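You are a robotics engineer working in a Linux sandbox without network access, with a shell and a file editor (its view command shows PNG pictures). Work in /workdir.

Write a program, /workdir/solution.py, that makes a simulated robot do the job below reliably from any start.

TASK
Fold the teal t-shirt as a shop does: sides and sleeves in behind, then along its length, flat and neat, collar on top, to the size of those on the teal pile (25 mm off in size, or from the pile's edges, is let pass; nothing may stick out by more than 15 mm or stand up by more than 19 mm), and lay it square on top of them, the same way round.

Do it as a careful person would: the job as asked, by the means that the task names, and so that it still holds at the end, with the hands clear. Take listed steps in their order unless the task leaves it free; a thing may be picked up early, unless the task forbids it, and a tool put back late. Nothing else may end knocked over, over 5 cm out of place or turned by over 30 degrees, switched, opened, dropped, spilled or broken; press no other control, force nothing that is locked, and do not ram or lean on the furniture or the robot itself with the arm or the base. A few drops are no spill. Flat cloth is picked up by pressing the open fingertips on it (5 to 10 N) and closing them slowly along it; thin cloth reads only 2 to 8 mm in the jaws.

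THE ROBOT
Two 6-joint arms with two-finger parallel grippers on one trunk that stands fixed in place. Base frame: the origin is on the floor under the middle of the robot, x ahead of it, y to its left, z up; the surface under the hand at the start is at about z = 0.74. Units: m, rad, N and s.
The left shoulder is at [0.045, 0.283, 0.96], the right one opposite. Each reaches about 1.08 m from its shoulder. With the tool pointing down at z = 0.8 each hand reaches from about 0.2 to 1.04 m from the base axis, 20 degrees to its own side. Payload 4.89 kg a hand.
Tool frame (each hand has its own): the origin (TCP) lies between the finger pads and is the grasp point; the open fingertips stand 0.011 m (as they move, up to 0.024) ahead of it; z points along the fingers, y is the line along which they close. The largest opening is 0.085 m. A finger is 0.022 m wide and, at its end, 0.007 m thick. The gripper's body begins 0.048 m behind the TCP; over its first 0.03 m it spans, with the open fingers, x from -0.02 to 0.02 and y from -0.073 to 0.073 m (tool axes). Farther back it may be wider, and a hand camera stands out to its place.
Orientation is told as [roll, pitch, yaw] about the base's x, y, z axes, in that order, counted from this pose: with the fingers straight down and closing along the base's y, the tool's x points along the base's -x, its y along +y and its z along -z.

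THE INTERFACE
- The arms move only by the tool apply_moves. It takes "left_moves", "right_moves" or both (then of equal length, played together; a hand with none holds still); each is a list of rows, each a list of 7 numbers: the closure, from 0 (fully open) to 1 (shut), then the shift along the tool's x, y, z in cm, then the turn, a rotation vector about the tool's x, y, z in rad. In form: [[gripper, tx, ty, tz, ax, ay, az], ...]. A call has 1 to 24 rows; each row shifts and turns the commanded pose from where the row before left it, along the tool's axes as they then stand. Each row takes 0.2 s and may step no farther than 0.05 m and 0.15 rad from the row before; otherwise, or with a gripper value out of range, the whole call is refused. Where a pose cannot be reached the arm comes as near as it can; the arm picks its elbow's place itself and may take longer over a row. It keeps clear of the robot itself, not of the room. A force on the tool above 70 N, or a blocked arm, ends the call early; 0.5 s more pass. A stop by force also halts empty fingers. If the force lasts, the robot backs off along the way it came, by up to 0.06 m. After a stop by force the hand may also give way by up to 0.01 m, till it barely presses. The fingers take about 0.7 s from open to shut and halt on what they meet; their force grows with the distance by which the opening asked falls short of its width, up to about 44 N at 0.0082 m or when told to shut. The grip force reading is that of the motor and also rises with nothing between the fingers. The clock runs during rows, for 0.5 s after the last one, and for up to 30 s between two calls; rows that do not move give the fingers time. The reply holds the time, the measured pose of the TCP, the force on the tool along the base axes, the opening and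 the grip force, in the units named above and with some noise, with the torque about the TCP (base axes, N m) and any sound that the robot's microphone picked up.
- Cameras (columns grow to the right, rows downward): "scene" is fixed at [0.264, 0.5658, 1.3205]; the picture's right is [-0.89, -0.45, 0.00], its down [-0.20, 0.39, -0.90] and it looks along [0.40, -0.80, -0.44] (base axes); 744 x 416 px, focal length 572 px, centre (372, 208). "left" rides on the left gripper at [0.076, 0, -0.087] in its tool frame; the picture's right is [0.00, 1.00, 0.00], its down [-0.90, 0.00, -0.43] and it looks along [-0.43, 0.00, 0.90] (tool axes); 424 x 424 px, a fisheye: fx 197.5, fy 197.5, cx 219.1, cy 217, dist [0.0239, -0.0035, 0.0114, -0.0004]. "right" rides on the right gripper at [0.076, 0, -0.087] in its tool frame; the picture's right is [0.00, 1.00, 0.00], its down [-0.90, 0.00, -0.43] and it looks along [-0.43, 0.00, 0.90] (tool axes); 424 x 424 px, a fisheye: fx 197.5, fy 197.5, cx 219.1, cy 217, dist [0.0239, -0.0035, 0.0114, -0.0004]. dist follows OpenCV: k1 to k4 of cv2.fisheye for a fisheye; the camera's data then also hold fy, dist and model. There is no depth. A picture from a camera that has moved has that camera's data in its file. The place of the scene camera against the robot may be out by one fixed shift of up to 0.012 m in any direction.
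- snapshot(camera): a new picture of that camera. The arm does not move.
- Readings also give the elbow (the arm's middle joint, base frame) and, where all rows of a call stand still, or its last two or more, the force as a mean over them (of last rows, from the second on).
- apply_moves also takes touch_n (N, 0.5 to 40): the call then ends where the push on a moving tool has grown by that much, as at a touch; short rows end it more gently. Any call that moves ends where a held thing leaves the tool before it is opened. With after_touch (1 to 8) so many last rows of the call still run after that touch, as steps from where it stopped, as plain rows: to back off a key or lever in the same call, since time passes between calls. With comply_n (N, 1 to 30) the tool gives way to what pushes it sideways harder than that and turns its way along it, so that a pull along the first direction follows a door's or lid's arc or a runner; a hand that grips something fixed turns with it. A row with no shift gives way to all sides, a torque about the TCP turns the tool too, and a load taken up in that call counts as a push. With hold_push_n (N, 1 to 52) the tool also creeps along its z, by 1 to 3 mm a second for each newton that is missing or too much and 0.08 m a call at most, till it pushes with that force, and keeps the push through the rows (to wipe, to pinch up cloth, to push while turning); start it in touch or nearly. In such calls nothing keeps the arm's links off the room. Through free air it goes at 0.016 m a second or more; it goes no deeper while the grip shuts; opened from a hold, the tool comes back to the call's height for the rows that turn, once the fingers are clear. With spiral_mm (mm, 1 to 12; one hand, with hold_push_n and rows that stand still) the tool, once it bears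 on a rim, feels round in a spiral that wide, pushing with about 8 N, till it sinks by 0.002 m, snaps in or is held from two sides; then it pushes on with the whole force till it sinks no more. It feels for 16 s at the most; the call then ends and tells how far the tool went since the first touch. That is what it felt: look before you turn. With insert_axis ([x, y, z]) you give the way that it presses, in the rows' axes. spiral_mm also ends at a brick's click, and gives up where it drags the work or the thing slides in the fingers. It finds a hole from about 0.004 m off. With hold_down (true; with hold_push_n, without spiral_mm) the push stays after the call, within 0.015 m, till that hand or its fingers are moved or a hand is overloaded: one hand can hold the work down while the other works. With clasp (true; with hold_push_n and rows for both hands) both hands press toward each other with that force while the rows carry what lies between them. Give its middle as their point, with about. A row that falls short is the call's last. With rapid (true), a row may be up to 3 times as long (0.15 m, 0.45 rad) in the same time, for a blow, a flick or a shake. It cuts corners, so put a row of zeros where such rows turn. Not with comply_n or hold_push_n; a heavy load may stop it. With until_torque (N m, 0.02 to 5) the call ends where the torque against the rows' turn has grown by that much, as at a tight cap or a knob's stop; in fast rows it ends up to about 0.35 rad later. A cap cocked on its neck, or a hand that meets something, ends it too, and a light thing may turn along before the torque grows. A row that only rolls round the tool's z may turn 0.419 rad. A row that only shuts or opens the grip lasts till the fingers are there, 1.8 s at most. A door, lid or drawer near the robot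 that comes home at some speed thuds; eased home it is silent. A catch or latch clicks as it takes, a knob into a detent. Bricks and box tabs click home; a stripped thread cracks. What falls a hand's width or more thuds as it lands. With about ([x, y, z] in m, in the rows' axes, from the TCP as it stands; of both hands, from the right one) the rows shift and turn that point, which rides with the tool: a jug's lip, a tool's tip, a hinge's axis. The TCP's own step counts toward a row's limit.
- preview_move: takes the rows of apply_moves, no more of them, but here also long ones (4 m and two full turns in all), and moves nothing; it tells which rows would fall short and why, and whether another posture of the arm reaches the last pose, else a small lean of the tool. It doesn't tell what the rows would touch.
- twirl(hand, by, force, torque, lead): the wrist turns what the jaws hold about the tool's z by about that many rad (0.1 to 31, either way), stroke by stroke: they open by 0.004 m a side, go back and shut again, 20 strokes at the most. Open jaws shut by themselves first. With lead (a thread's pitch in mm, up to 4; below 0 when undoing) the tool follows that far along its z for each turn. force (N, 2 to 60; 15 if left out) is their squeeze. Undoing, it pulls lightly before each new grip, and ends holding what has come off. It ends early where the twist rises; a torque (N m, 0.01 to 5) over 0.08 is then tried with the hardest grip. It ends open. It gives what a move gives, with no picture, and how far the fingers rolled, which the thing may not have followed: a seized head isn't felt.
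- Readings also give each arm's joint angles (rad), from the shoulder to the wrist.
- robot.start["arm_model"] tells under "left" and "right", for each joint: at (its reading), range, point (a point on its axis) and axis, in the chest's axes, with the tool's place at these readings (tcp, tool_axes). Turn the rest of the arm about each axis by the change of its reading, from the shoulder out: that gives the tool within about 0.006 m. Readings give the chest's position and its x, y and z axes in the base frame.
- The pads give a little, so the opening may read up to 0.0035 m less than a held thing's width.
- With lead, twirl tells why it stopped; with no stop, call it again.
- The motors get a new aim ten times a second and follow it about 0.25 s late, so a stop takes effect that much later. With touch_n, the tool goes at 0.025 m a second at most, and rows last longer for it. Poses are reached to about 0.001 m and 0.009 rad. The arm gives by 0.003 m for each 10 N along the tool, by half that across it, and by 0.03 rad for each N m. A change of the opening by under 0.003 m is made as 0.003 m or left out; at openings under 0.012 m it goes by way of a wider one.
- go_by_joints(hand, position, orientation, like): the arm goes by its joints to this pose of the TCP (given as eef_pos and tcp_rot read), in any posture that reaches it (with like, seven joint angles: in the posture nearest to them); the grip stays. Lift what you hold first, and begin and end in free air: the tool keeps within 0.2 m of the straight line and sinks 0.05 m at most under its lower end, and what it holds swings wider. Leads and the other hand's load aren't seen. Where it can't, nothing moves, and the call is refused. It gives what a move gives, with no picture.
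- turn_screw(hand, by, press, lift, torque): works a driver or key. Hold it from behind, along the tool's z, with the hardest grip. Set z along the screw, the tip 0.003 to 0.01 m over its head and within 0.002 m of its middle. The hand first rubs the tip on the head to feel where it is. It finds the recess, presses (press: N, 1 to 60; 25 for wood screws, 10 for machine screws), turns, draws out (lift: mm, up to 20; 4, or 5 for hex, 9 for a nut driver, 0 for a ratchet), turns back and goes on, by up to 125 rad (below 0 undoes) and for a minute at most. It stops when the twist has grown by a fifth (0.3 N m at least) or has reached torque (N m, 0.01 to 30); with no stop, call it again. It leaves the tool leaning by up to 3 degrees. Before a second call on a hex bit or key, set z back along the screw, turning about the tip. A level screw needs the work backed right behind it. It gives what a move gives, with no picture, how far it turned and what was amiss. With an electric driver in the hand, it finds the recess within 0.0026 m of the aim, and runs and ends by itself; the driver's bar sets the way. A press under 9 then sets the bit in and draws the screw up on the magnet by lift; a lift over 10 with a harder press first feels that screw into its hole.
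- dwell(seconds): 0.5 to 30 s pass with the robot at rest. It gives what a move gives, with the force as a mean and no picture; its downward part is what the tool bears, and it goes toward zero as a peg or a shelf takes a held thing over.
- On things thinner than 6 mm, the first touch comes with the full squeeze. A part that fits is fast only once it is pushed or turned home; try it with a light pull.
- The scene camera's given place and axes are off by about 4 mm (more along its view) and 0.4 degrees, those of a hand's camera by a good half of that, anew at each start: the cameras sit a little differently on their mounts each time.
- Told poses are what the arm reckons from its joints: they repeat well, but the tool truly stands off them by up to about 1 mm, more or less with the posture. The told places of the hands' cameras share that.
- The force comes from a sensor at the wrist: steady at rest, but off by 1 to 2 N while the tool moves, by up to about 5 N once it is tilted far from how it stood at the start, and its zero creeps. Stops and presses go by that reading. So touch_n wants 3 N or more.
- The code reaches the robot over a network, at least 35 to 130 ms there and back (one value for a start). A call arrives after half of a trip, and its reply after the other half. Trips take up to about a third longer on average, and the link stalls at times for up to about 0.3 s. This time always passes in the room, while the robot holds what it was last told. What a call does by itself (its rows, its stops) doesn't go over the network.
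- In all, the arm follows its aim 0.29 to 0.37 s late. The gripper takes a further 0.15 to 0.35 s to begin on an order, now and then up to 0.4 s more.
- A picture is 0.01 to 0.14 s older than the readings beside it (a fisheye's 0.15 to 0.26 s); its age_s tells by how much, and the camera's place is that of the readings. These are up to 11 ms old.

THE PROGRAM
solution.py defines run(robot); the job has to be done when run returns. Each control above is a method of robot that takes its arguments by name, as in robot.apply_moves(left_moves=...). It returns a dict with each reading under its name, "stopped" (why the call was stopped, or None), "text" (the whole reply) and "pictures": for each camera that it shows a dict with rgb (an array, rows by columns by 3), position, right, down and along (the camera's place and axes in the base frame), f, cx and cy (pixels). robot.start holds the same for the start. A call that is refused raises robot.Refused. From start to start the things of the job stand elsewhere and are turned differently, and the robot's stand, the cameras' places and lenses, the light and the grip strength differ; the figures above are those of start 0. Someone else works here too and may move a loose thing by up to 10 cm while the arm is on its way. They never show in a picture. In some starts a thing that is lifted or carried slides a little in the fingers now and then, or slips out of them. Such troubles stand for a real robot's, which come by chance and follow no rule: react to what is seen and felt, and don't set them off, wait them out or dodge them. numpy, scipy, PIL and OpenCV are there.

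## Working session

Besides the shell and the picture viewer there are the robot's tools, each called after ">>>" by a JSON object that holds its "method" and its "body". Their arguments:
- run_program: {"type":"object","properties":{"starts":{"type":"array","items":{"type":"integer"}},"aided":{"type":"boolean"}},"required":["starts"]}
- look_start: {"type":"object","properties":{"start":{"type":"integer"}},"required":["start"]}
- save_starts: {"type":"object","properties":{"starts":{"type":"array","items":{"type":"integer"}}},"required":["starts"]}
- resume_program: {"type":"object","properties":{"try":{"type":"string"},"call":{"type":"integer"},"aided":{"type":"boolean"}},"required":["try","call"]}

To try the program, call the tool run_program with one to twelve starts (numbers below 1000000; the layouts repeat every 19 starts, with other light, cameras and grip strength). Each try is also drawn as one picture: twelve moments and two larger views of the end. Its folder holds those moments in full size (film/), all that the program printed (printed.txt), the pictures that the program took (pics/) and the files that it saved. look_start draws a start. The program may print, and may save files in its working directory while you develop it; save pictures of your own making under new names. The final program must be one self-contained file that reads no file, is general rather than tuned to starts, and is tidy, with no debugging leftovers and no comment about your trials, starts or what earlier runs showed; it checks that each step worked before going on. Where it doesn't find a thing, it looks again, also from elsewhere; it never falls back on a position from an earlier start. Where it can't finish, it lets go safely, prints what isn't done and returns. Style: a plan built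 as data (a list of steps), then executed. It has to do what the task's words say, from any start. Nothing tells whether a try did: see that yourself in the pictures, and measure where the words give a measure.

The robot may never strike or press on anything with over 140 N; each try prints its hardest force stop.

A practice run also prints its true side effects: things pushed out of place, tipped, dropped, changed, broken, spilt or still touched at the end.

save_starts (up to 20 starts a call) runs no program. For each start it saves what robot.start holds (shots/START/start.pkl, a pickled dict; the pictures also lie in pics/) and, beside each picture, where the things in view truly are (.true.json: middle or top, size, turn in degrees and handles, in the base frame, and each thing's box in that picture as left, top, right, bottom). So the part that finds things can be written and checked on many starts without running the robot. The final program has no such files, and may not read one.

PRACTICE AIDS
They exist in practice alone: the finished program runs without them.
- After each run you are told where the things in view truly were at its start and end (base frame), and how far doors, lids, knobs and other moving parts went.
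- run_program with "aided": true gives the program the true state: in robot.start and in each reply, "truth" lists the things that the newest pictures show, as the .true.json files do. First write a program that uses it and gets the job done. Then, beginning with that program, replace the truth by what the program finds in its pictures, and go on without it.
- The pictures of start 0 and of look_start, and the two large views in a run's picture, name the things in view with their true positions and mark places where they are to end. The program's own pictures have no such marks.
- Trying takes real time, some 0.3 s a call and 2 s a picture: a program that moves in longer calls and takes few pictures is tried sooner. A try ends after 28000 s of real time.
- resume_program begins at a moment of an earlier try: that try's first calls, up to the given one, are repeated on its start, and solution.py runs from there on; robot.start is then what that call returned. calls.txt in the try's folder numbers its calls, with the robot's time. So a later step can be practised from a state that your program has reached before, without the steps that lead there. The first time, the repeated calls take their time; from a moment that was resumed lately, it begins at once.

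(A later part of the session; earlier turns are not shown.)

```bash
cd /workdir && ls . fin runs && wc -l fin/*.py && cat mk
```

```text
.:
dry.py
fin
g.py
h.py
mk
mock.py
mock0.py
pics
q.py
runs
shots
show.py
solution.py
src
start0
t1.py
t2.py
t3.py
tmp
v.py
w.py

fin:
a_geom.py
b_arms.py
c_sight.py
d_job.py
dev.py
x1.py
x2.py

runs:
002_start0
003_start0
004_start1
004_start10
004_start11
004_start12
004_start2
004_start3
004_start4
004_start5
004_start6
004_start7
004_start8
004_start9
005_start1
005_start6
006_start0
006_start1
006_start2
006_start3
006_start4
006_start5
007_start0
007_start1
007_start2
007_start3
007_start4
007_start5
008_start2
009_start1
010_start0
010_start1
010_start2
010_start3
010_start4
010_start5
011_start2
012_start2
013_start2
014_start2
015_start2
016_start0
017_start2
018_start2
019_start2
020_start2
021_start0
022_start0
022_start1
022_start2
022_start3
022_start4
022_start5
023_start0
023_start1
023_start2
023_start3
023_start4
023_start5
024_start0
   84 fin/a_geom.py
  236 fin/b_arms.py
  183 fin/c_sight.py
  395 fin/d_job.py
   76 fin/dev.py
    5 fin/x1.py
   25 fin/x2.py
 1004 total
#!/bin/bash
cd /workdir; cat fin/a_geom.py fin/b_arms.py fin/c_sight.py > tmp/vis.py; cat tmp/vis.py fin/d_job.py > solution.py
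[ -n "$1" ] && cat fin/dev.py fin/$1.py >> solution.py
python3 -c "import ast;ast.parse(open('solution.py').read())"
```

```bash
cd /workdir && cat fin/a_geom.py fin/b_arms.py
```

```text
"""Folds the teal t-shirt as a shop does and lays it on the teal pile.

The shirt is taken from the basket, shaken out with both hands and laid flat, face up.  Each side
is tucked in behind by lifting the shirt along the fold and laying it down again.  The strip is
then lifted across its length and laid on the pile.  The basket and the tray under the pile are
slid about to make room and to bring the pile within reach of both hands, and are put back.
"""
from collections import namedtuple

import cv2
import numpy as np
from scipy.spatial.transform import Rotation

HANDS = ("left", "right")
OTHER = {"left": "right", "right": "left"}
SIDE = {"left": 1.0, "right": -1.0}
UP = np.array([0.0, 0.0, 1.0])
FINGERS_DOWN = np.diag([-1.0, 1.0, -1.0])
OPEN = 0.085
STIFFNESS = 2700.0

TABLE = 0.74
TABLE_NEAR, TABLE_LEFT = 0.39, 0.125
TRAY_SIZE, TRAY_TOP = np.array([0.402, 0.315]), TABLE + 0.01
PILE_SIZE, PILE_TOP = np.array([0.372, 0.286]), TABLE + 0.043
BASKET_SIZE, BASKET_TOP = np.array([0.29, 0.22]), TABLE + 0.085


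class Setback(Exception):
    """A step did not work."""


def expect(condition, complaint):
    if not condition:
        raise Setback(complaint)


# ---------------------------------------------------------------- geometry

def norm(v):
    return np.linalg.norm(v, axis=-1)


def unit(v):
    return np.asarray(v, float) / (norm(v) + 1e-12)


def heading(angle):
    return np.array([np.cos(angle), np.sin(angle)])


def angle_of(v):
    return float(np.arctan2(v[1], v[0]))


def left_of(v):
    return np.array([-v[1], v[0]])


def wrap(angle, period=2 * np.pi):
    return (angle + period / 2) % period - period / 2


def at(xy, z):
    return np.array([xy[0], xy[1], z], float)


class Frame:
    """A place and a heading on the table: u runs along the heading, v to its left."""

    def __init__(self, origin, angle):
        self.origin, self.angle = np.asarray(origin, float)[:2], float(angle)
        self.axes = np.stack([heading(angle), left_of(heading(angle))])

    def xy(self, uv):
        return self.origin + np.asarray(uv, float) @ self.axes

    def uv(self, xy):
        return (np.asarray(xy, float)[..., :2] - self.origin) @ self.axes.T

    def near(self, other, distance, angle):
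        return norm(self.origin - other.origin) < distance and abs(wrap(self.angle - other.angle)) < angle


# ---------------------------------------------------------------- arms

def tool(yaw, lean=(0.0, 0.0)):
    """Fingers down and turned by yaw, then leant so that they point along the level vector `lean` (rad)."""
    return (Rotation.from_rotvec(-at(left_of(lean), 0.0)) * Rotation.from_rotvec(yaw * UP)).as_matrix() @ FINGERS_DOWN


def tip_ahead(gap):
    """How far the fingertips, which swing on links, stand ahead of the TCP at this opening."""
    return np.sqrt(0.0572 ** 2 - (gap / 2 - 0.0053) ** 2) - 0.0332


# Where a hand is to be at the end of a leg: the place of its fingertips, their gap, its yaw and its
# lean.  What is left out stays as it is; unless `exact`, the hand leans further if the reach needs it.
To = namedtuple("To", "tip gap yaw lean exact", defaults=(None, None, None, (0.0, 0.0), False))


class Arm:
    """One arm: its commanded pose and what it can reach."""

    def __init__(self, name, start):
        model = start["arm_model"][name]
        joints = np.array(model["point"]) + start["chest position"]
        tcp = np.array(model["tcp"]) + start["chest position"]
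        normal = unit(model["axis"][1])
        flat = joints - np.outer(joints @ normal, normal)
        self.name = name
        self.base = joints[0]
        self.span = norm(flat[3] - flat[1]) + norm(flat[4] - flat[3])
        self.offset = (joints[5] - joints[0]) @ normal
        self.wrist = abs((joints[6] - joints[5]) @ model["axis"][5])
        self.hand = abs((tcp - joints[5]) @ model["axis"][6])
        self.gap, self.yaw = OPEN, 0.0
        self.sync(start)

    def sync(self, reading):
        self.pos = np.array(reading[self.name + "_eef_pos"], float)
        turn = Rotation.from_euler("xyz", reading[self.name + "_tcp_rot"])
        self.rot = turn.as_matrix() @ FINGERS_DOWN
        self.yaw += wrap(2 * np.arctan2(*turn.as_quat()[2:]) - self.yaw)

    @property
    def tip(self):
        return self.pos + tip_ahead(self.gap) * self.rot[:, 2]

    @property
    def lean(self):
        return unit(self.rot[:2, 2]) * np.arccos(np.clip(-self.rot[2, 2], -1.0, 1.0))

    def shifted(self, by, gap=None):
        return To(self.tip + by, gap, self.yaw, self.lean, True)

    def bearing(self, point):
        return angle_of(np.asarray(point)[:2] - self.base[:2])

    def slack(self, tip, rot):
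        """By how much the arm is longer than this pose needs."""
        centre = tip - (self.hand + 0.02) * rot[:, 2] - self.base
        plane = angle_of(centre) - np.arcsin(np.clip(self.offset / norm(centre[:2]), -1.0, 1.0))
        normal = at(left_of(heading(plane)), 0.0)
        return self.span - norm(centre - self.offset * normal - self.wrist * unit(np.cross(rot[:, 2], normal)))

    def within_reach(self, tip, yaw, lean):
        """The tool with the least further lean that reaches this place with ease."""
        options = []
        for more in np.arange(0.0, 1.9, 0.05):
            rot = tool(yaw, np.asarray(lean) + more * heading(self.bearing(tip)))
            options.append((self.slack(tip, rot), rot))
            if options[-1][0] > 0.016:
                break
        return max(options, key=lambda option: option[0])[1]

    def level(self, point, closing):
        """Yaw and lean that set both fingertips on the table, closing along `closing` as nearly as the reach allows."""
        bearing = self.bearing(point)
        wanted = bearing + wrap(angle_of(closing) - np.pi / 2 - bearing, np.pi)
        options = [(lean + abs(yaw - wanted) / 2, yaw, lean)
                   for yaw in np.linspace(wanted, bearing, 6) for lean in np.arange(0.0, 0.76, 0.05)]
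        for _, yaw, lean in sorted(options):
            if self.slack(at(point, TABLE), tool(yaw, lean * heading(yaw))) > 0.008:
                return yaw, lean
        return bearing, 0.75

    def lean_for(self, point, yaw, wanted=0.0):
        """The lean about the closing line, nearest to the wanted one, that lets the fingertips reach the table here."""
        sign = np.sign(np.cos(yaw - self.bearing(point)))
        leans = wanted + sign * np.arange(0.0, 0.7, 0.05)
        return next((lean for lean in leans if self.slack(at(point, TABLE), tool(yaw, lean * heading(yaw))) > 0.008),
                    leans[-1])

    def aim(self, to):
        """Takes this aim as the commanded pose."""
        self.gap = self.gap if to.gap is None else to.gap
        if to.tip is not None:
            tip = np.asarray(to.tip, float)
            self.yaw = self.yaw if to.yaw is None else to.yaw
            self.rot = tool(self.yaw, to.lean) if to.exact else self.within_reach(tip, self.yaw, to.lean)
            self.pos = tip - tip_ahead(self.gap) * self.rot[:, 2]


class Rig:
    """Both arms.  A leg is a dict with a `To` for each hand that moves, and with `step` (m a row) or `rows`."""

    def __init__(self, robot):
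        self.robot = robot
        self.reading = robot.start
        self.arms = {name: Arm(name, robot.start) for name in HANDS}

    def rows(self, leg, whole=False):
        starts, count = {}, leg.get("rows", 1)
        for name, arm in self.arms.items():
            pos, rot = arm.pos, arm.rot
            arm.aim(leg.get(name, To()))
            shift, turn = arm.pos - pos, Rotation.from_matrix(rot.T @ arm.rot).as_rotvec()
            starts[name] = rot, shift, turn
            count = max(count, int(np.ceil(max(norm(shift) / leg.get("step", 0.13), norm(turn) / 0.4) - 1e-6)))
        count = 1 if whole else count
        rows = {}
        for name, (rot, shift, turn) in starts.items():
            axes = rot @ Rotation.from_rotvec(np.outer(np.arange(count) / count, turn)).as_matrix()
            closure = float(np.clip(1 - self.arms[name].gap / OPEN, 0.0, 1.0))
            rows[name] = [[closure, *(100 * shift @ a / count).tolist(), *(turn / count).tolist()] for a in axes]
        return rows

    def play(self, *legs, **options):
        """Plays the legs in as few calls as possible; tells whether the hands got to their end."""
        used = [name for name in HANDS if any(name in leg for leg in legs)]
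        parts = [self.rows(leg) for leg in legs]
        rows = {name: [row for part in parts for row in part[name]] for name in used}
        arrived = True
        for first in range(0, len(rows[used[0]]), 24):
            batch = {name + "_moves": rows[name][first:first + 24] for name in used}
            sizes = np.concatenate(list(batch.values()))
            rapid = bool(norm(sizes[:, 1:4]).max() > 4.95 or norm(sizes[:, 4:]).max() > 0.149)
            self.reading = self.robot.apply_moves(**batch, **options, **({"rapid": True} if rapid else {}))
            arrived = not self.reading["stopped"] and "out of reach" not in self.reading["text"]
            if not arrived:
                break
        arrived = arrived and all(norm(self.reading[name + "_eef_pos"] - self.arms[name].pos) < 0.015 for name in used)
        if not arrived:
            for name in used:
                self.arms[name].sync(self.reading)
        return arrived

    def move(self, *legs, **options):
        expect(self.play(*legs, **options), "a move was stopped or fell short")

    def reaches(self, *legs):
        """Whether the arms could play the legs, clear of each other."""
        kept = {name: dict(vars(arm)) for name, arm in self.arms.items()}
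        parts = [self.rows(leg, whole=True) for leg in legs]
        for name, arm in self.arms.items():
            vars(arm).update(kept[name])
        reply = self.robot.preview_move(**{name + "_moves": [part[name][0] for part in parts] for name in HANDS})
        return "fall short" not in reply["text"]

    def holds(self, name):
        return self.arms[name].gap == 0.0 and self.reading[name + "_finger_gap"] > 0.0007

    def carry(self, *legs):
        """Moves, and checks that each shut hand still holds its thing."""
        self.move(*legs)
        expect(all(self.holds(name) for name in HANDS if self.arms[name].gap == 0.0), "a hand lost its hold")

    def look(self, name, *legs):
        """Plays the legs, comes to rest and takes a picture with that hand's camera."""
        self.move(*legs, {name: To(), "rows": 2})
        for arm in self.arms.values():
            arm.sync(self.reading)
        return View(self.robot.snapshot(camera=name)["pictures"][name])

    def pinch(self, spots, gap=0.05, press=8.0, feel=False):
        """Presses the open fingertips on the cloth and shuts them slowly along it.

        `spots` gives for each hand a point and a list of (yaw, lean), best first.  With `feel` the
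        hand feels its way down, for cloth that lies in a bunch.
        """
        def leg(above, opening=gap, before=gap):
            ahead = tip_ahead(opening) - tip_ahead(before)
            return {name: To(tips[name] + above * UP + ahead * tool(yaw, lean * heading(yaw))[:, 2], opening,
                             yaw, lean * heading(yaw), above < 0.05) for name, (yaw, lean) in ways.items()}

        for choice in range(max(len(options) for _, options in spots.values())):
            ways = {name: options[min(choice, len(options) - 1)] for name, (_, options) in spots.items()}
            tips = {name: at(spots[name][0], TABLE + 0.009 * np.sin(abs(lean))) for name, (_, lean) in ways.items()}
            if self.reaches(leg(0.08), leg(0.04), leg(0.0)):
                break
        else:
            raise Setback("the cloth lies out of reach")
        if feel:
            self.move(leg(0.08), leg(0.04))
            self.play(leg(0.0) | {"step": 0.01}, touch_n=6.0)
        else:
            self.move(leg(0.08), leg(0.015), leg(0.0), {name: To() for name in spots} | {"rows": 2})
        for name in spots:
            excess = self.reading[name + "_force"][2] - press
            tips[name] = self.arms[name].tip + np.clip(excess / STIFFNESS, -0.003, 0.008) * UP
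        openings = np.linspace(gap, 0.0, int(gap / 0.012) + 1)
        self.play(*(leg(0.0, opening, before) for opening, before in zip(openings, [gap, *openings])))
        expect(all(self.holds(name) for name in spots), "a pinch took no cloth")

    def let_go(self, brush=(0.0, 0.0, 0.0)):
        """Opens both hands a little, brushes the gripped ridge over, and draws them up out of the cloth."""
        self.move(dict.fromkeys(HANDS, To(gap=0.025)))
        self.move(*({name: arm.shifted(brush + out * (2 * UP - arm.rot[:, 2])) for name, arm in self.arms.items()}
                    | {"step": 0.03} for out in (0.0, 0.02)))


class Bar:
    """Both hands as the ends of a bar.  At angle 0 it lies across the table with the left hand on the left."""

    def __init__(self, rig):
        self.rig = rig
        left, right = (rig.arms[name].tip for name in HANDS)
        self.centre = (left + right)[:2] / 2
        self.width = norm(left - right)
        self.angle = wrap(angle_of(left - right) - np.pi / 2)
        self.twist = {name: rig.arms[name].yaw - self.angle for name in HANDS}
        self.leans = {name: Frame((0.0, 0.0), self.angle).uv(rig.arms[name].lean) for name in HANDS}

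    def to(self, centre, z, angle=0.0, lean=0.0, keep=0.0, inward=0.0, step=0.05):
        """A leg.  The hands `keep` a share of the lean that they gripped with, and lean ahead and `inward`."""
        frame = Frame(centre, angle)
        return {name: To(at(frame.xy((0.0, SIDE[name] * self.width / 2)), z), None, angle + self.twist[name],
                         (keep * self.leans[name] + (lean, -SIDE[name] * inward)) @ frame.axes)
                for name in HANDS} | {"step": step}

    def stretch(self, most, ease):
        """Draws the hands apart till the cloth pulls; from then on they keep `ease` closer than that."""
        left, right = (self.rig.arms[name] for name in HANDS)
        apart = unit(left.tip - right.tip) * most / 2
        self.rig.play({"left": left.shifted(apart), "right": right.shifted(-apart), "step": 0.01}, touch_n=4.0)
        expect(all(self.rig.holds(name) for name in HANDS), "a hand lost its hold")
        self.width = norm(left.tip - right.tip) - ease
```

```bash
cd /workdir && cat fin/c_sight.py
```

```text
# ---------------------------------------------------------------- sight

CELL = 0.002
MAP_CORNER, MAP_CELLS = np.array([0.16, -1.2]), (550, 760)

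# The left half of the flat shirt's outline; u runs from the middle of the hem to the collar.
HEM = [(0.0, 0.0), (0.0, 0.228)]
FLANK = [(0.0, 0.228), (0.39, 0.228)]
SLEEVE = [(0.40, 0.232), (0.383, 0.28), (0.504, 0.35), (0.607, 0.2)]
SHOULDER = [(0.607, 0.2), (0.655, 0.09), (0.674, 0.072), (0.663, 0.03), (0.662, 0.0)]
SHIRT_LENGTH = 0.674
LOGO_AT = 0.463


def outline(left=(), right=()):
    """Points and outward normals along left-hand lines, and along the mirror images of others."""
    points, normals = [], []
    for side, lines in ((1.0, left), (-1.0, right)):
        for line in map(np.array, lines):
            for a, b in zip(line, line[1:]):
                count = int(np.ceil(norm(b - a) / 0.015))
                points.extend((a + np.outer((np.arange(count) + 0.5) / count, b - a)) * [1.0, side])
                normals.extend([left_of(unit(b - a)) * [1.0, side]] * count)
    return np.array(points), np.array(normals)


def box_outline(size):
    u, v = size / 2
    half = [(-u, 0.0), (-u, v), (u, v), (u, 0.0)]
    return outline([half], [half])


def pile_outline():
    u, v = PILE_SIZE / 2 - 0.006
    half = [(-u, 0.0), (-u, v), (u - 0.037, v)] + [(u - SHIRT_LENGTH + a, b) for a, b in SHOULDER[1:]]
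    return outline([half], [half])


def cells_of(xy):
    return np.rint((xy - MAP_CORNER) / CELL).astype(int)


def points_of(mask):
    return MAP_CORNER + CELL * np.argwhere(mask)


MAP_POINTS = points_of(np.ones(MAP_CELLS, bool))


def locate(image, shape, guesses, shift, turn, band):
    """The frame, within shift and turn of a guess, in which the outline best parts high cells from low ones.

    Also tells how well it does, from 0 to 1.  An edge counts if it is within about `band` of the outline.
    """
    values = cv2.GaussianBlur(image.astype(np.float32), (0, 0), band / CELL / 2).ravel()
    points, normals = shape
    stride = np.array([MAP_CELLS[1], 1])

    def search(guess, shift, turn, step):
        count, size = int(np.ceil(shift / step)), max(1, round(step / CELL))
        moves = size * np.mgrid[-count:count + 1, -count:count + 1].reshape(2, -1).T
        pivot, best = points.mean(0), (-1.0, guess)
        for angle in guess.angle + np.linspace(-turn, turn, 2 * int(np.ceil(turn * 0.2 / step)) + 1):
            frame = Frame(Frame(guess.xy(pivot), angle).xy(-pivot), angle)
            inner, outer = (values.take((moves @ stride)[:, None] + cells_of(frame.xy(points + out * normals)) @ stride,
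                                        mode="clip") for out in (-band, band))
            scores = (inner - outer).mean(1)
            if scores.max() > best[0]:
                best = float(scores.max()), Frame(frame.origin + CELL * moves[scores.argmax()], angle)
        return best

    step = CELL * max(2, round(0.7 * band / CELL))
    rough = max((search(guess, shift, turn, step) for guess in guesses), key=lambda found: found[0],
                default=(0.0, None))[1]
    return (None, 0.0) if rough is None else search(rough, step, step / 0.2, CELL)[::-1]


def blobs(mask, least=0.01):
    """The connected parts of a mask that cover at least that many square metres, filled, the largest first."""
    contours, _ = cv2.findContours(mask.astype(np.uint8), cv2.RETR_EXTERNAL, cv2.CHAIN_APPROX_NONE)
    contours = sorted((c for c in contours if cv2.contourArea(c) * CELL ** 2 > least), key=cv2.contourArea)
    return [cv2.drawContours(np.zeros(MAP_CELLS, np.uint8), [c], 0, 1, -1) > 0 for c in contours[::-1]]


def covered_by(frame, size):
    return np.all(np.abs(frame.uv(MAP_POINTS)) < np.asarray(size) / 2, axis=1).reshape(MAP_CELLS)


class View:
    """A picture of a hand's fisheye camera, read as a map of the table at any height."""

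    def __init__(self, picture):
        self.picture = picture

    def sample(self, points):
        """The colours that the camera saw toward a grid of points."""
        p = self.picture
        rays = (points - p["position"]).astype(np.float32)
        x, y, z = (rays @ np.asarray(p[axis], np.float32) for axis in ("right", "down", "along"))
        radius = np.hypot(x, y) + 1e-9
        off_axis = np.arctan2(radius, z)
        bent = off_axis * np.polyval(np.float32([*p["dist"][::-1], 1.0]), off_axis ** 2) / radius
        columns, rows = p["cx"] + p["f"] * bent * x, p["cy"] + p["fy"] * bent * y
        return cv2.remap(p["rgb"], np.float32(columns), np.float32(rows), cv2.INTER_CUBIC).astype(np.float32)

    def colours(self, z):
        points = np.column_stack([MAP_POINTS, np.full(len(MAP_POINTS), z)]).reshape(*MAP_CELLS, 3)
        return cv2.split(cv2.GaussianBlur(self.sample(points), (0, 0), 0.8))

    def teal(self, z):
        r, g, b = self.colours(z)
        return (r < 0.76 * np.minimum(g, b)) & (g > 25) & (np.abs(g - b) < 0.3 * g)

    def basket(self, angle):
        r, g, b = self.colours(BASKET_TOP)
        hulls = np.zeros(MAP_CELLS, np.uint8)
        guesses = []
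        for blob in blobs((r > 1.5 * g) & (r > 2.1 * b) & (r > 45), 0.008):
            cv2.fillConvexPoly(hulls, cv2.convexHull(cv2.findNonZero(blob.astype(np.uint8))), 1)
            points = points_of(blob)
            guesses.append(Frame((points.min(0) + points.max(0)) / 2, angle))
        frame, score = locate(hulls, box_outline(BASKET_SIZE), guesses, 0.06, 1.0, 0.008)
        return frame if score > 0.4 else None

    def pile(self, last=None, z=PILE_TOP - 0.004):
        teal = blobs(self.teal(z), 0.04)
        guesses = [Frame(points_of(blob).mean(0), 0.0) for blob in teal] + ([last] if last else [])
        frame, score = locate(sum(teal, np.zeros(MAP_CELLS)), pile_outline(), guesses, 0.05, 0.8, 0.012)
        return frame if score > 0.45 else None

    def tray(self, pile):
        grey = sum(self.colours(TRAY_TOP))
        white = np.percentile(grey[covered_by(pile, TRAY_SIZE + 0.15)], 85)
        frame, score = locate(np.clip((0.85 - grey / white) / 0.2, 0.0, 1.0), box_outline(TRAY_SIZE),
                              [pile], 0.03, 0.1, 0.008)
        return frame if score > 0.3 else pile

    def shirt(self, tray):
        teal = self.teal(TABLE + 0.007) & ~covered_by(tray, TRAY_SIZE + 0.02)
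        return next((Cloth(blob, teal) for blob in blobs(teal) if points_of(blob)[:, 0].max() > TABLE_NEAR), None)


class Cloth:
    """The shirt as one view shows it on the table."""

    def __init__(self, mask, teal):
        self.mask = mask
        self.points = points_of(mask)
        self.centre = self.points.mean(0)
        self.print = points_of(mask & ~teal)

    def corner(self, rank, near=None):
        """The point on the table that ranks highest, and the way from it into the cloth."""
        usable = (self.points[:, 0] > TABLE_NEAR + 0.005) & (self.points[:, 1] < TABLE_LEFT - 0.005)
        if near is not None:
            usable &= norm(self.points - near) < 0.1
        points = self.points[usable]
        expect(len(points) > 12, "a corner of the shirt is missing")
        point = points[np.argsort(-rank(points))[:12]].mean(0)
        return point, unit(points[norm(points - point) < 0.05].mean(0) - point)

    def span(self, frame, axis, offset):
        """From where to where the cloth covers the line that runs along one axis of the frame at this offset."""
        uv = frame.uv(self.points)
        along = uv[np.abs(uv[:, 1 - axis] - offset) < 0.004, axis]
        expect(len(along), "the shirt is not where it should be")
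        return along.min(), along.max()

    def edge(self, frame, weights, offsets):
        """The straight line along the frame's u that fits a mix of the right and the left edge, and its misfit."""
        across = np.array([self.span(frame, 1, offset) for offset in offsets]) @ weights
        slope, start = np.polyfit(offsets, across, 1)
        return Frame(frame.xy((0.0, start)), frame.angle + np.arctan(slope)), np.ptp(across - slope * offsets)

    def shows_logo(self, frame):
        return np.all(np.abs(frame.uv(self.print) - (LOGO_AT, 0.0)) < (0.07, 0.12), axis=1).sum() * CELL ** 2 > 0.0008

    def find(self, shape, angle, turn, shift=0.14):
        """Where a part of the shirt's outline lies, and how well it fits."""
        guess = Frame(self.centre - 0.36 * heading(angle), angle)
        return locate(self.mask, shape, [guess], shift, turn, 0.02)
```

```bash
cd /workdir && cat fin/d_job.py
```

```text
# ---------------------------------------------------------------- the job

STRIP_WIDTH = 0.255
COLLAR_PART = 0.362
TRAY_ASIDE = Frame((0.515, -0.86), 0.0)
BASKET_GRIP = (-0.05, -0.108)
BASKET_TURNED = Frame((1.018, -0.45), -np.pi / 2)
BASKET_ASIDE = Frame((1.018, -0.78), -np.pi / 2)
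LEFT_AWAY = To((0.5, 0.4, 1.09), OPEN, 0.0)
OVER_TABLE = To((0.68, -0.2, 1.23), OPEN, 0.0, (0.15, 0.0), True)
OVER_STRIP = To((0.86, -0.24, 1.17), OPEN, 0.0)
OTHER_VIEWS = [To((0.62, y, 1.2), OPEN, 0.0) for y in (-0.45, -0.75, -0.1)]

TAUT = 0.02
DRAG = 0.15
INSET = 0.06
GAP = 0.065
PRESS = 10.0
KEEP = 1.0
INWARD = 0.1


class Job:
    """The steps of the plan, and what they have seen so far."""

    def __init__(self, robot):
        self.rig = Rig(robot)
        self.left, self.right = (self.rig.arms[name] for name in HANDS)
        self.basket = self.basket_home = self.pile = self.tray = self.tray_home = None
        self.pile_top = PILE_TOP
        self.cloth = self.frame = self.grips = None

    # ------------------------------------------------------------ looking

    def search(self, find, what, first):
        """Looks from the first place and then from others till `find` gets something from the view."""
        for place in [first] + OTHER_VIEWS:
            leg = {"right": place} if self.rig.holds("left") else {"right": place, "left": LEFT_AWAY}
            found = find(self.rig.look("right", leg))
            if found:
                return found
        raise Setback(f"I cannot find the {what}")

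    def find_tray(self, view):
        pile = view.pile(self.pile, self.pile_top - 0.004)
        return pile and (pile, view.tray(pile))

    def see_tray(self):
        above = To(at(self.tray.origin + (0.1, 0.0), 1.12), OPEN, 0.0) if self.tray else OTHER_VIEWS[1]
        self.pile, self.tray = self.search(self.find_tray, "teal pile", above)

    def see_basket(self, place):
        angle = self.basket.angle if self.basket else 0.0
        self.basket = self.search(lambda view: view.basket(angle), "basket", place)

    def see_cloth(self, place=OVER_TABLE):
        self.cloth = self.search(lambda view: view.shirt(self.tray), "shirt", place)
        return self.cloth

    def survey(self):
        self.see_basket(OTHER_VIEWS[0])
        self.see_tray()

    # ------------------------------------------------------------ tray and basket

    def push_tray(self, goal):
        """One push with both open fingertips on the tray's edge, as far toward the goal as they can steer it."""
        miss = self.tray.uv(goal.origin)
        axis = int(np.argmax(np.abs(miss)))
        forward = np.sign(miss[axis]) * self.tray.axes[axis]
        behind, beside, length = TRAY_SIZE[axis] / 2, TRAY_SIZE[1 - axis] / 2, abs(miss[axis])
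        sideways = np.clip((goal.origin - self.tray.origin) @ left_of(forward), -0.3 * length, 0.3 * length)
        turn = np.clip(wrap(goal.angle - self.tray.angle), -1.5 * length, 1.5 * length)
        offset = np.clip(-(behind * sideways + 0.137 ** 2 * turn) / length, 0.06 - beside, beside - 0.06)
        start = Frame(self.tray.origin, angle_of(forward))
        end = Frame(start.xy((length, sideways)), start.angle + turn)
        yaw = start.angle if abs(start.angle) < 2.3 else wrap(start.angle + np.pi)

        def hand(frame, back, z):
            tip, turned = at(frame.xy((-behind - back, offset)), z), yaw + frame.angle - start.angle
            lean = self.right.lean_for(tip, turned, 0.15 * np.cos(yaw - start.angle))
            return {"right": To(tip, OPEN, turned, lean * heading(turned), z < 0.84)}

        if self.tray_home is None:
            pile = self.rig.look("right", hand(start, 0.04, 0.92)).pile(self.pile)
            if pile and not pile.near(self.pile, 0.03, 0.15):
                self.pile, self.tray = pile, pile
                return
            self.tray_home = self.tray
        self.rig.move(hand(start, 0.04, 0.92), hand(start, 0.04, self.pile_top + 0.01) | {"step": 0.07})
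        if self.rig.play(hand(start, 0.04, TABLE + 0.004) | {"step": 0.02}, touch_n=6.0):
            self.rig.play(hand(start, 0.011, TABLE + 0.004), hand(end, 0.011, TABLE + 0.004) | {"step": 0.035})
            self.tray = self.pile = Frame(end.origin, self.tray.angle + turn)
        back = at(-0.012 * heading(end.angle), 0.0)
        self.rig.move({"right": self.right.shifted(back)}, {"right": self.right.shifted(back + 0.15 * UP)})

    def slide_tray(self, goal, tolerance):
        for _ in range(6):
            if np.all(np.abs(goal.uv(self.tray.origin)) < tolerance) and self.tray.near(goal, 1.0, 0.1):
                return
            self.push_tray(goal)
            self.see_tray()
        raise Setback("the tray would not slide to its place")

    def move_basket(self, *way):
        """Takes the basket by a wall and slides it through these frames."""
        def hand(frame, z, gap=None, step=0.09):
            return {"right": To(at(frame.xy(BASKET_GRIP), z), gap, frame.angle), "step": step}

        self.see_basket(hand(self.basket, 0.99, OPEN)["right"])
        self.basket_home = self.basket_home or self.basket
        self.rig.move(hand(self.basket, 0.92, 0.045), hand(self.basket, BASKET_TOP + 0.008))
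        self.rig.move(hand(self.basket, BASKET_TOP - 0.015, step=0.02), touch_n=6.0)
        self.rig.move(hand(self.basket, 0.79), {"right": To(gap=0.0)})
        expect(self.rig.holds("right"), "the hand missed the basket's wall")
        legs = [hand(frame, 0.79) for frame in (self.basket, *way)]
        self.basket = way[-1]
        self.rig.carry(*legs, hand(self.basket, 0.786))
        self.rig.move({"right": To(gap=0.045)}, hand(self.basket, 0.9))
        self.see_basket(hand(self.basket, 0.99, OPEN)["right"])
        expect(self.basket.near(way[-1], 0.03, 0.2), "the basket is not where it should be")

    def clear_tray(self):
        self.slide_tray(TRAY_ASIDE, (0.013, 0.025))

    def clear_basket(self):
        self.move_basket(*([] if self.basket.near(BASKET_ASIDE, 0.2, 0.5) else [BASKET_TURNED]), BASKET_ASIDE)

    def fetch_tray(self):
        self.see_tray()
        nearest = self.cloth.points[:, 0].min() - TRAY_SIZE[0] / 2
        if self.tray.origin[0] > nearest - 0.012:
            self.slide_tray(Frame((nearest - 0.025, self.tray.origin[1]), 0.0), (0.012, 0.05))
        self.slide_tray(Frame((min(nearest - 0.022, 0.54), -0.06), 0.0), (0.03, 0.04))

    def return_tray(self):
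        self.slide_tray(self.tray_home, (0.02, 0.02))

    def return_basket(self):
        self.move_basket(*([BASKET_TURNED] if self.basket.near(BASKET_ASIDE, 0.2, 0.5) else []), self.basket_home)

    # ------------------------------------------------------------ from the heap to the flat shirt

    def lift_heap(self):
        above = To(at(self.basket.xy((0.04, 0.0)), 1.03), OPEN, 0.0)
        for z in (0.845, 0.815, 0.785):
            view = self.rig.look("left", {"left": above, "right": To((0.62, -0.5, 1.1), OPEN, 0.0)})
            self.basket = view.basket(self.basket.angle) or self.basket
            heap = view.teal(0.85) & covered_by(self.basket, BASKET_SIZE - 0.04)
            inside = points_of(cv2.distanceTransform(heap.astype(np.uint8), cv2.DIST_L2, 5) * CELL > 0.025)
            expect(len(inside), "the shirt is not in the basket")
            point = inside[np.argmin(norm(inside - self.basket.xy((-0.043, 0.012))))]
            self.rig.move({"left": To(at(point, 0.95))}, {"left": To(at(point, z)), "step": 0.05},
                          {"left": To(gap=0.0)})
            if self.rig.holds("left"):
                self.rig.carry({"left": To(at(point, 1.08))}, {"left": To((0.56, 0.1, 1.48))})
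                return
        raise Setback("the hand took no cloth from the basket")

    def pinch_corners(self, corners):
        self.rig.pinch({name: (point + 0.013 * inward, [self.rig.arms[name].level(point, inward)])
                        for name, (point, inward) in corners.items()}, feel=len(corners) == 1)

    def trail(self, holder, *legs):
        """Draws the hanging shirt over the table and takes its trailing tip with the other hand."""
        other = OTHER[holder]
        cloth = self.rig.look(other, *legs).shirt(self.tray)
        expect(cloth and self.rig.holds(holder), "the hand lost the shirt")
        hand = self.rig.arms[holder].tip[:2]
        self.pinch_corners({other: cloth.corner(lambda p: norm(p - hand) * ((p[:, 1] - hand[1]) * SIDE[other] > 0.05))})

    def take_tip(self):
        if self.rig.holds("left"):
            self.trail("left", {"left": To((0.6, -0.3, 1.33)), "right": To((0.68, -0.65, 1.09), OPEN, 0.0)},
                       {"left": To((0.6, 0.15, 0.856)), "step": 0.09}, {"right": To((0.68, -0.3, 1.04))})
        else:
            cloth = self.see_cloth()
            self.pinch_corners({"right": cloth.corner(lambda p: p[:, 1] - (norm(p - self.right.base[:2]) > 1.0))})

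    def take_opposite_tip(self):
        tip = self.right.tip
        self.rig.move({"left": To(gap=OPEN), "right": To(at(tip, 0.78))})
        self.trail("right", {"left": To((0.55, 0.35, 1.04), OPEN, 0.0), "right": To(at(tip, 1.08), yaw=0.3)},
                   {"right": To((0.62, -0.08, 1.555))}, {"right": To(), "rows": 2},
                   {"right": To((0.6, -0.6, 1.03)), "step": 0.09}, {"left": To((0.68, -0.02, 1.04))})

    def hold_up(self, centre, z, width, ease):
        """Lifts the shirt with both hands and draws it taut between them."""
        bar = Bar(self.rig)
        bar.width, bar.twist = min(bar.width, width), dict.fromkeys(HANDS, 0.0)
        self.rig.carry({name: To(arm.tip + 0.1 * UP) for name, arm in self.rig.arms.items()},
                       bar.to(centre, z, step=0.13))
        bar.stretch(width + 0.13 - bar.width, ease)
        return bar

    def spread(self, width):
        bar = self.hold_up((0.62, -0.26), 1.34, width, 0.015)
        self.rig.carry(bar.to((0.955, -0.26), 1.32, step=0.13), bar.to((0.44, -0.26), 0.766, step=0.09))
        self.rig.let_go()

    def spread_by_tips(self):
        self.spread(0.62)

    def see_sleeves(self):
        cloth = self.see_cloth()
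        fits = {name: cloth.find(outline(**{name: [SLEEVE, SHOULDER], OTHER[name]: [SHOULDER]}), -0.65 * SIDE[name], 0.45)
                for name in HANDS}
        free = max(HANDS, key=lambda name: fits[name][1])
        frame, score = fits[free]
        expect(score > 0.72, "no sleeve lies free")
        outward = np.array([0.22, SIDE[free]]) @ frame.axes
        self.grips = {free: cloth.corner(lambda p: p @ outward, frame.xy(np.multiply(SLEEVE[2], (1.0, SIDE[free])))),
                      OTHER[free]: cloth.corner(lambda p: p @ (-0.3, -SIDE[free]))}

    def spread_by_sleeves(self):
        self.pinch_corners(self.grips)
        self.spread(0.58)

    def see_hem(self):
        cloth = self.see_cloth()
        lines = [HEM, [HEM[1], (0.25, HEM[1][1])]]
        frame, score = cloth.find(outline(lines, lines), np.pi, 0.4)
        expect(score > 0.62, "the hem does not lie free")
        self.grips = {name: cloth.corner(lambda p: frame.uv(p) @ (-1.0, -SIDE[name]),
                                         frame.xy((0.0, -SIDE[name] * HEM[1][1]))) for name in HANDS}

    def lay_flat(self):
        """Hangs the shirt by its hem in front of the table and draws it up over the edge, which smooths it."""
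        self.pinch_corners(self.grips)
        bar = self.hold_up((0.6, -0.19), 1.42, 0.41, 0.02)
        self.rig.carry(*(bar.to((x, -0.19), z, step=step) for x, z, step in
                         ((0.34, 1.41, 0.1), (0.35, 1.08, 0.1), (0.6, 0.88, 0.07), (0.93, 0.78, 0.07), (1.025, 0.756, 0.05))))
        self.rig.let_go()

    def see_face(self):
        lines = [HEM, FLANK, SHOULDER]
        self.frame, self.flatness = self.see_cloth().find(outline(lines, lines), np.pi, 0.4)
        expect(self.cloth.shows_logo(self.frame), "the shirt does not lie face up")

    def see_flat(self):
        expect(self.flatness > 0.76, "the shirt does not lie flat")
        self.frame = self.cloth.edge(self.frame, (0.5, 0.5), np.arange(0.08, 0.35, 0.01))[0]

    # ------------------------------------------------------------ folding

    def tuck_first_side(self):
        """Lifts the shirt along a fold, turns it collar to the left and draws it up over the table's edge, side under."""
        v = 0.024 - STRIP_WIDTH / 2
        hem, shoulder = self.cloth.span(self.frame, 0, v)
        far, near = self.frame.xy((hem + 0.02, v)), self.frame.xy((shoulder - 0.016, v))
        near[0] = max(near[0], TABLE_NEAR + 0.008)
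        across = wrap(self.frame.angle - np.pi / 2)
        self.rig.pinch({"right": (far, [self.right.level(far, self.frame.axes[1])]),
                        "left": (near, [(across, -lean) for lean in (0.3, 0.45, 0.6)])}, gap=0.045)
        bar, y = Bar(self.rig), -0.24
        self.rig.carry(bar.to(bar.centre, 0.79, bar.angle, keep=1.0, step=0.03),
                       bar.to((0.68, -0.12), 0.93, 1.42, keep=1.0), bar.to((0.66, -0.2), 1.1, 1.1, keep=1.0, step=0.07),
                       bar.to((0.6, -0.22), 1.25, 0.7, keep=0.5, step=0.07), bar.to((0.44, y), 1.28, 0.1, step=0.08),
                       *(bar.to((x, y), z, step=step) for x, z, step in
                         ((0.345, 1.27, 0.08), (0.35, 1.04, 0.08), (0.6, 0.9, 0.07), (0.96, 0.79, 0.06), (1.0, 0.757, 0.02))))
        self.rig.let_go()

    def see_first_side(self):
        cloth = self.see_cloth(OVER_STRIP)
        along = Frame((0.0, cloth.centre[1]), np.pi / 2)
        self.frame, misfit = cloth.edge(along, (1.0, 0.0), np.arange(-0.28, 0.21, 0.02))
        expect(misfit < 0.03, "the first side is not folded straight")

    def tuck_second_side(self):
        """Lifts the other fold over the first, so that the side hangs down, and lays it back on that side."""
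        v = STRIP_WIDTH - 0.01
        hem, shoulder = self.cloth.span(self.frame, 0, v)
        angle = self.frame.angle - np.pi / 2
        self.rig.pinch({"left": (self.frame.xy((shoulder - 0.018, v)), [(angle - np.pi / 2, 0.0)]),
                        "right": (self.frame.xy((hem + 0.02, v)), [(angle + np.pi / 2, 0.0)])}, gap=0.045)
        bar = Bar(self.rig)
        line, width, legs = Frame(bar.centre, bar.angle), bar.width, []
        for ahead, z, lean, taut, step in ((0.02, 0.78, 0.0, 0.5, 0.03), (0.19, 0.96, 0.0, 1.0, 0.05),
                                           (0.21, 0.98, 0.0, 1.0, 0.05), (0.19, 0.96, 0.0, 1.0, 0.05),
                                           (0.02, 0.785, 0.2, 1.0, 0.04), (-0.005, 0.757, 0.35, 0.4, 0.02)):
            bar.width = width + taut * TAUT
            legs.append(bar.to(line.xy((ahead, 0.0)), z, line.angle, lean, step=step))
        self.rig.carry(*legs)
        self.rig.let_go()

    def see_strip(self):
        cloth = self.see_cloth(OVER_STRIP)
        offsets = np.arange(-0.26, 0.25, 0.02)
        self.frame = cloth.edge(Frame(cloth.centre, np.pi / 2), (0.5, 0.5), offsets)[0]
        self.widths = np.array([np.ptp(cloth.span(self.frame, 1, offset)) for offset in offsets])
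        expect(np.all(np.abs(self.widths - STRIP_WIDTH) < 0.045), "the sides are not folded to the pile's width")

    def fold_onto_pile(self):
        """Lifts the strip across its length and lays it on the pile, with the lower part under the collar part."""
        u = self.frame.uv(self.cloth.points)[:, 0].max() - COLLAR_PART
        far, near = self.cloth.span(self.frame, 1, u)
        far, near = self.frame.xy((u, far + INSET)), self.frame.xy((u, near - INSET))
        ways = [(-0.15, 0.45), (-0.25, 0.5), (-0.45, 0.55), (-0.65, 0.6), (-0.75, 0.75)]
        yaw = min(self.frame.angle + np.pi / 2, self.right.bearing(far) + 2.95)
        self.rig.move({"right": To(at(far, 0.98), GAP, np.pi / 2)})
        self.rig.pinch({"right": (far, [(yaw, self.right.lean_for(far, yaw))]), "left": (near, ways)}, GAP, PRESS)
        self.carry_to_pile()

    def pile_legs(self, bar):
        pile, edge = self.pile, PILE_SIZE[0] / 2
        lifting = [bar.to(bar.centre, 0.8, bar.angle, keep=1.0, step=0.03),
                   bar.to(bar.centre + (-0.01, 0.02), 1.0, bar.angle - 0.1, keep=1.0),
                   bar.to(bar.centre + (-0.01, 0.06), 1.14, bar.angle - 0.4, keep=1.0),
                   bar.to(pile.xy((edge + 0.15, -0.06)), 1.14, 0.55, keep=KEEP, inward=INWARD / 2),
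                   bar.to(pile.xy((edge + DRAG, 0.0)), 1.14, pile.angle, keep=KEEP, inward=INWARD)]
        path = ((DRAG / 2 - 0.08, 1.03, 0.04), (-0.27, 0.86, 0.04), (0.008 + GAP / 2 - 2 * edge, PILE_TOP + 0.022, 0.025))
        return lifting + [bar.to(pile.xy((edge + ahead, 0.0)), z, pile.angle, keep=KEEP, inward=INWARD, step=step)
                          for ahead, z, step in path]

    def carry_to_pile(self):
        bar = Bar(self.rig)
        bar.width += 0.003
        self.rig.carry(*self.pile_legs(bar))
        self.rig.let_go(at(-0.03 * self.pile.axes[0], 0.008))
        self.pile_top = PILE_TOP + 0.025

    def see_result(self):
        self.see_tray()

    # ------------------------------------------------------------ ending

    def let_go(self):
        """Puts down whatever the hands hold, and lifts them clear."""
        rig = self.rig
        high = [name for name in HANDS if rig.holds(name) and rig.arms[name].tip[2] > 0.9]
        rig.play({name: To(gap=0.05) for name in HANDS if name not in high[-1:]})
        for name in HANDS:
            tip = rig.arms[name].tip
            if name not in high[-1:]:
                rig.play({name: To(at(tip, max(tip[2], 0.93))), "step": 0.05})
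        for name in high[-1:]:
            rig.play({OTHER[name]: To((0.5, 0.55 * SIDE[OTHER[name]] - 0.15, 1.15), OPEN, 0.0)})
            rig.play({name: To((0.62, -0.2, 1.5), yaw=0.0)}, {name: To((0.8, -0.2, 1.3))},
                     {name: To((0.55, -0.2, 0.84)), "step": 0.08})
            rig.play({name: To(gap=OPEN)}, {name: To((0.55, -0.2, 1.0))})

    def clear_hands(self):
        self.rig.move({"left": LEFT_AWAY, "right": OTHER_VIEWS[0]})


# ---------------------------------------------------------------- the plan

# A step that fails lets go, unless it is marked to keep its hold, and the plan goes on from `back_to`.
Step = namedtuple("Step", "what do back_to")

PLAN = [
    Step("find the basket and the pile", Job.survey, Job.survey),
    Step("slide the tray aside", Job.clear_tray, Job.survey),
    Step("lift the shirt out of the basket", Job.lift_heap, Job.survey),
    Step("slide the basket aside", Job.clear_basket, Job.clear_basket),
    Step("take a tip of the shirt", Job.take_tip, Job.take_tip),
    Step("take the opposite tip", Job.take_opposite_tip, Job.take_tip),
    Step("spread the shirt by these tips", Job.spread_by_tips, Job.take_tip),
    Step("find the sleeves", Job.see_sleeves, Job.take_tip),
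    Step("spread the shirt by its sleeves", Job.spread_by_sleeves, Job.see_sleeves),
    Step("find the hem", Job.see_hem, Job.take_tip),
    Step("lay the shirt flat", Job.lay_flat, Job.see_hem),
    Step("check that it lies face up", Job.see_face, Job.take_tip),
    Step("check that it lies flat", Job.see_flat, Job.see_hem),
    Step("fold the first side and sleeve in behind", Job.tuck_first_side, Job.see_face),
    Step("check the first side", Job.see_first_side, Job.take_tip),
    Step("fold the second side and sleeve in behind", Job.tuck_second_side, Job.see_first_side),
    Step("check the width", Job.see_strip, Job.take_tip),
    Step("bring the pile near", Job.fetch_tray, Job.fetch_tray),
    Step("fold the shirt along its length onto the pile", Job.fold_onto_pile, Job.see_strip),
    Step("check the shirt on the pile", Job.see_result, Job.see_result),
    Step("put the tray back", Job.return_tray, Job.see_result),
    Step("put the basket back", Job.return_basket, Job.return_basket),
    Step("take the hands clear", Job.clear_hands, Job.clear_hands),
]
MOST_SETBACKS = 10


def run(robot):
    job = Job(robot)
    order = [step.do for step in PLAN]
    index = setbacks = 0
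    while index < len(PLAN):
        step = PLAN[index]
        try:
            step.do(job)
            index += 1
        except (Setback, robot.Refused) as trouble:
            print(f"Could not {step.what}: {trouble}.")
            job.let_go()
            setbacks += 1
            if setbacks > MOST_SETBACKS:
                print("Not done:", "; ".join(step.what for step in PLAN[index:]))
                return
            index = order.index(step.back_to)
```

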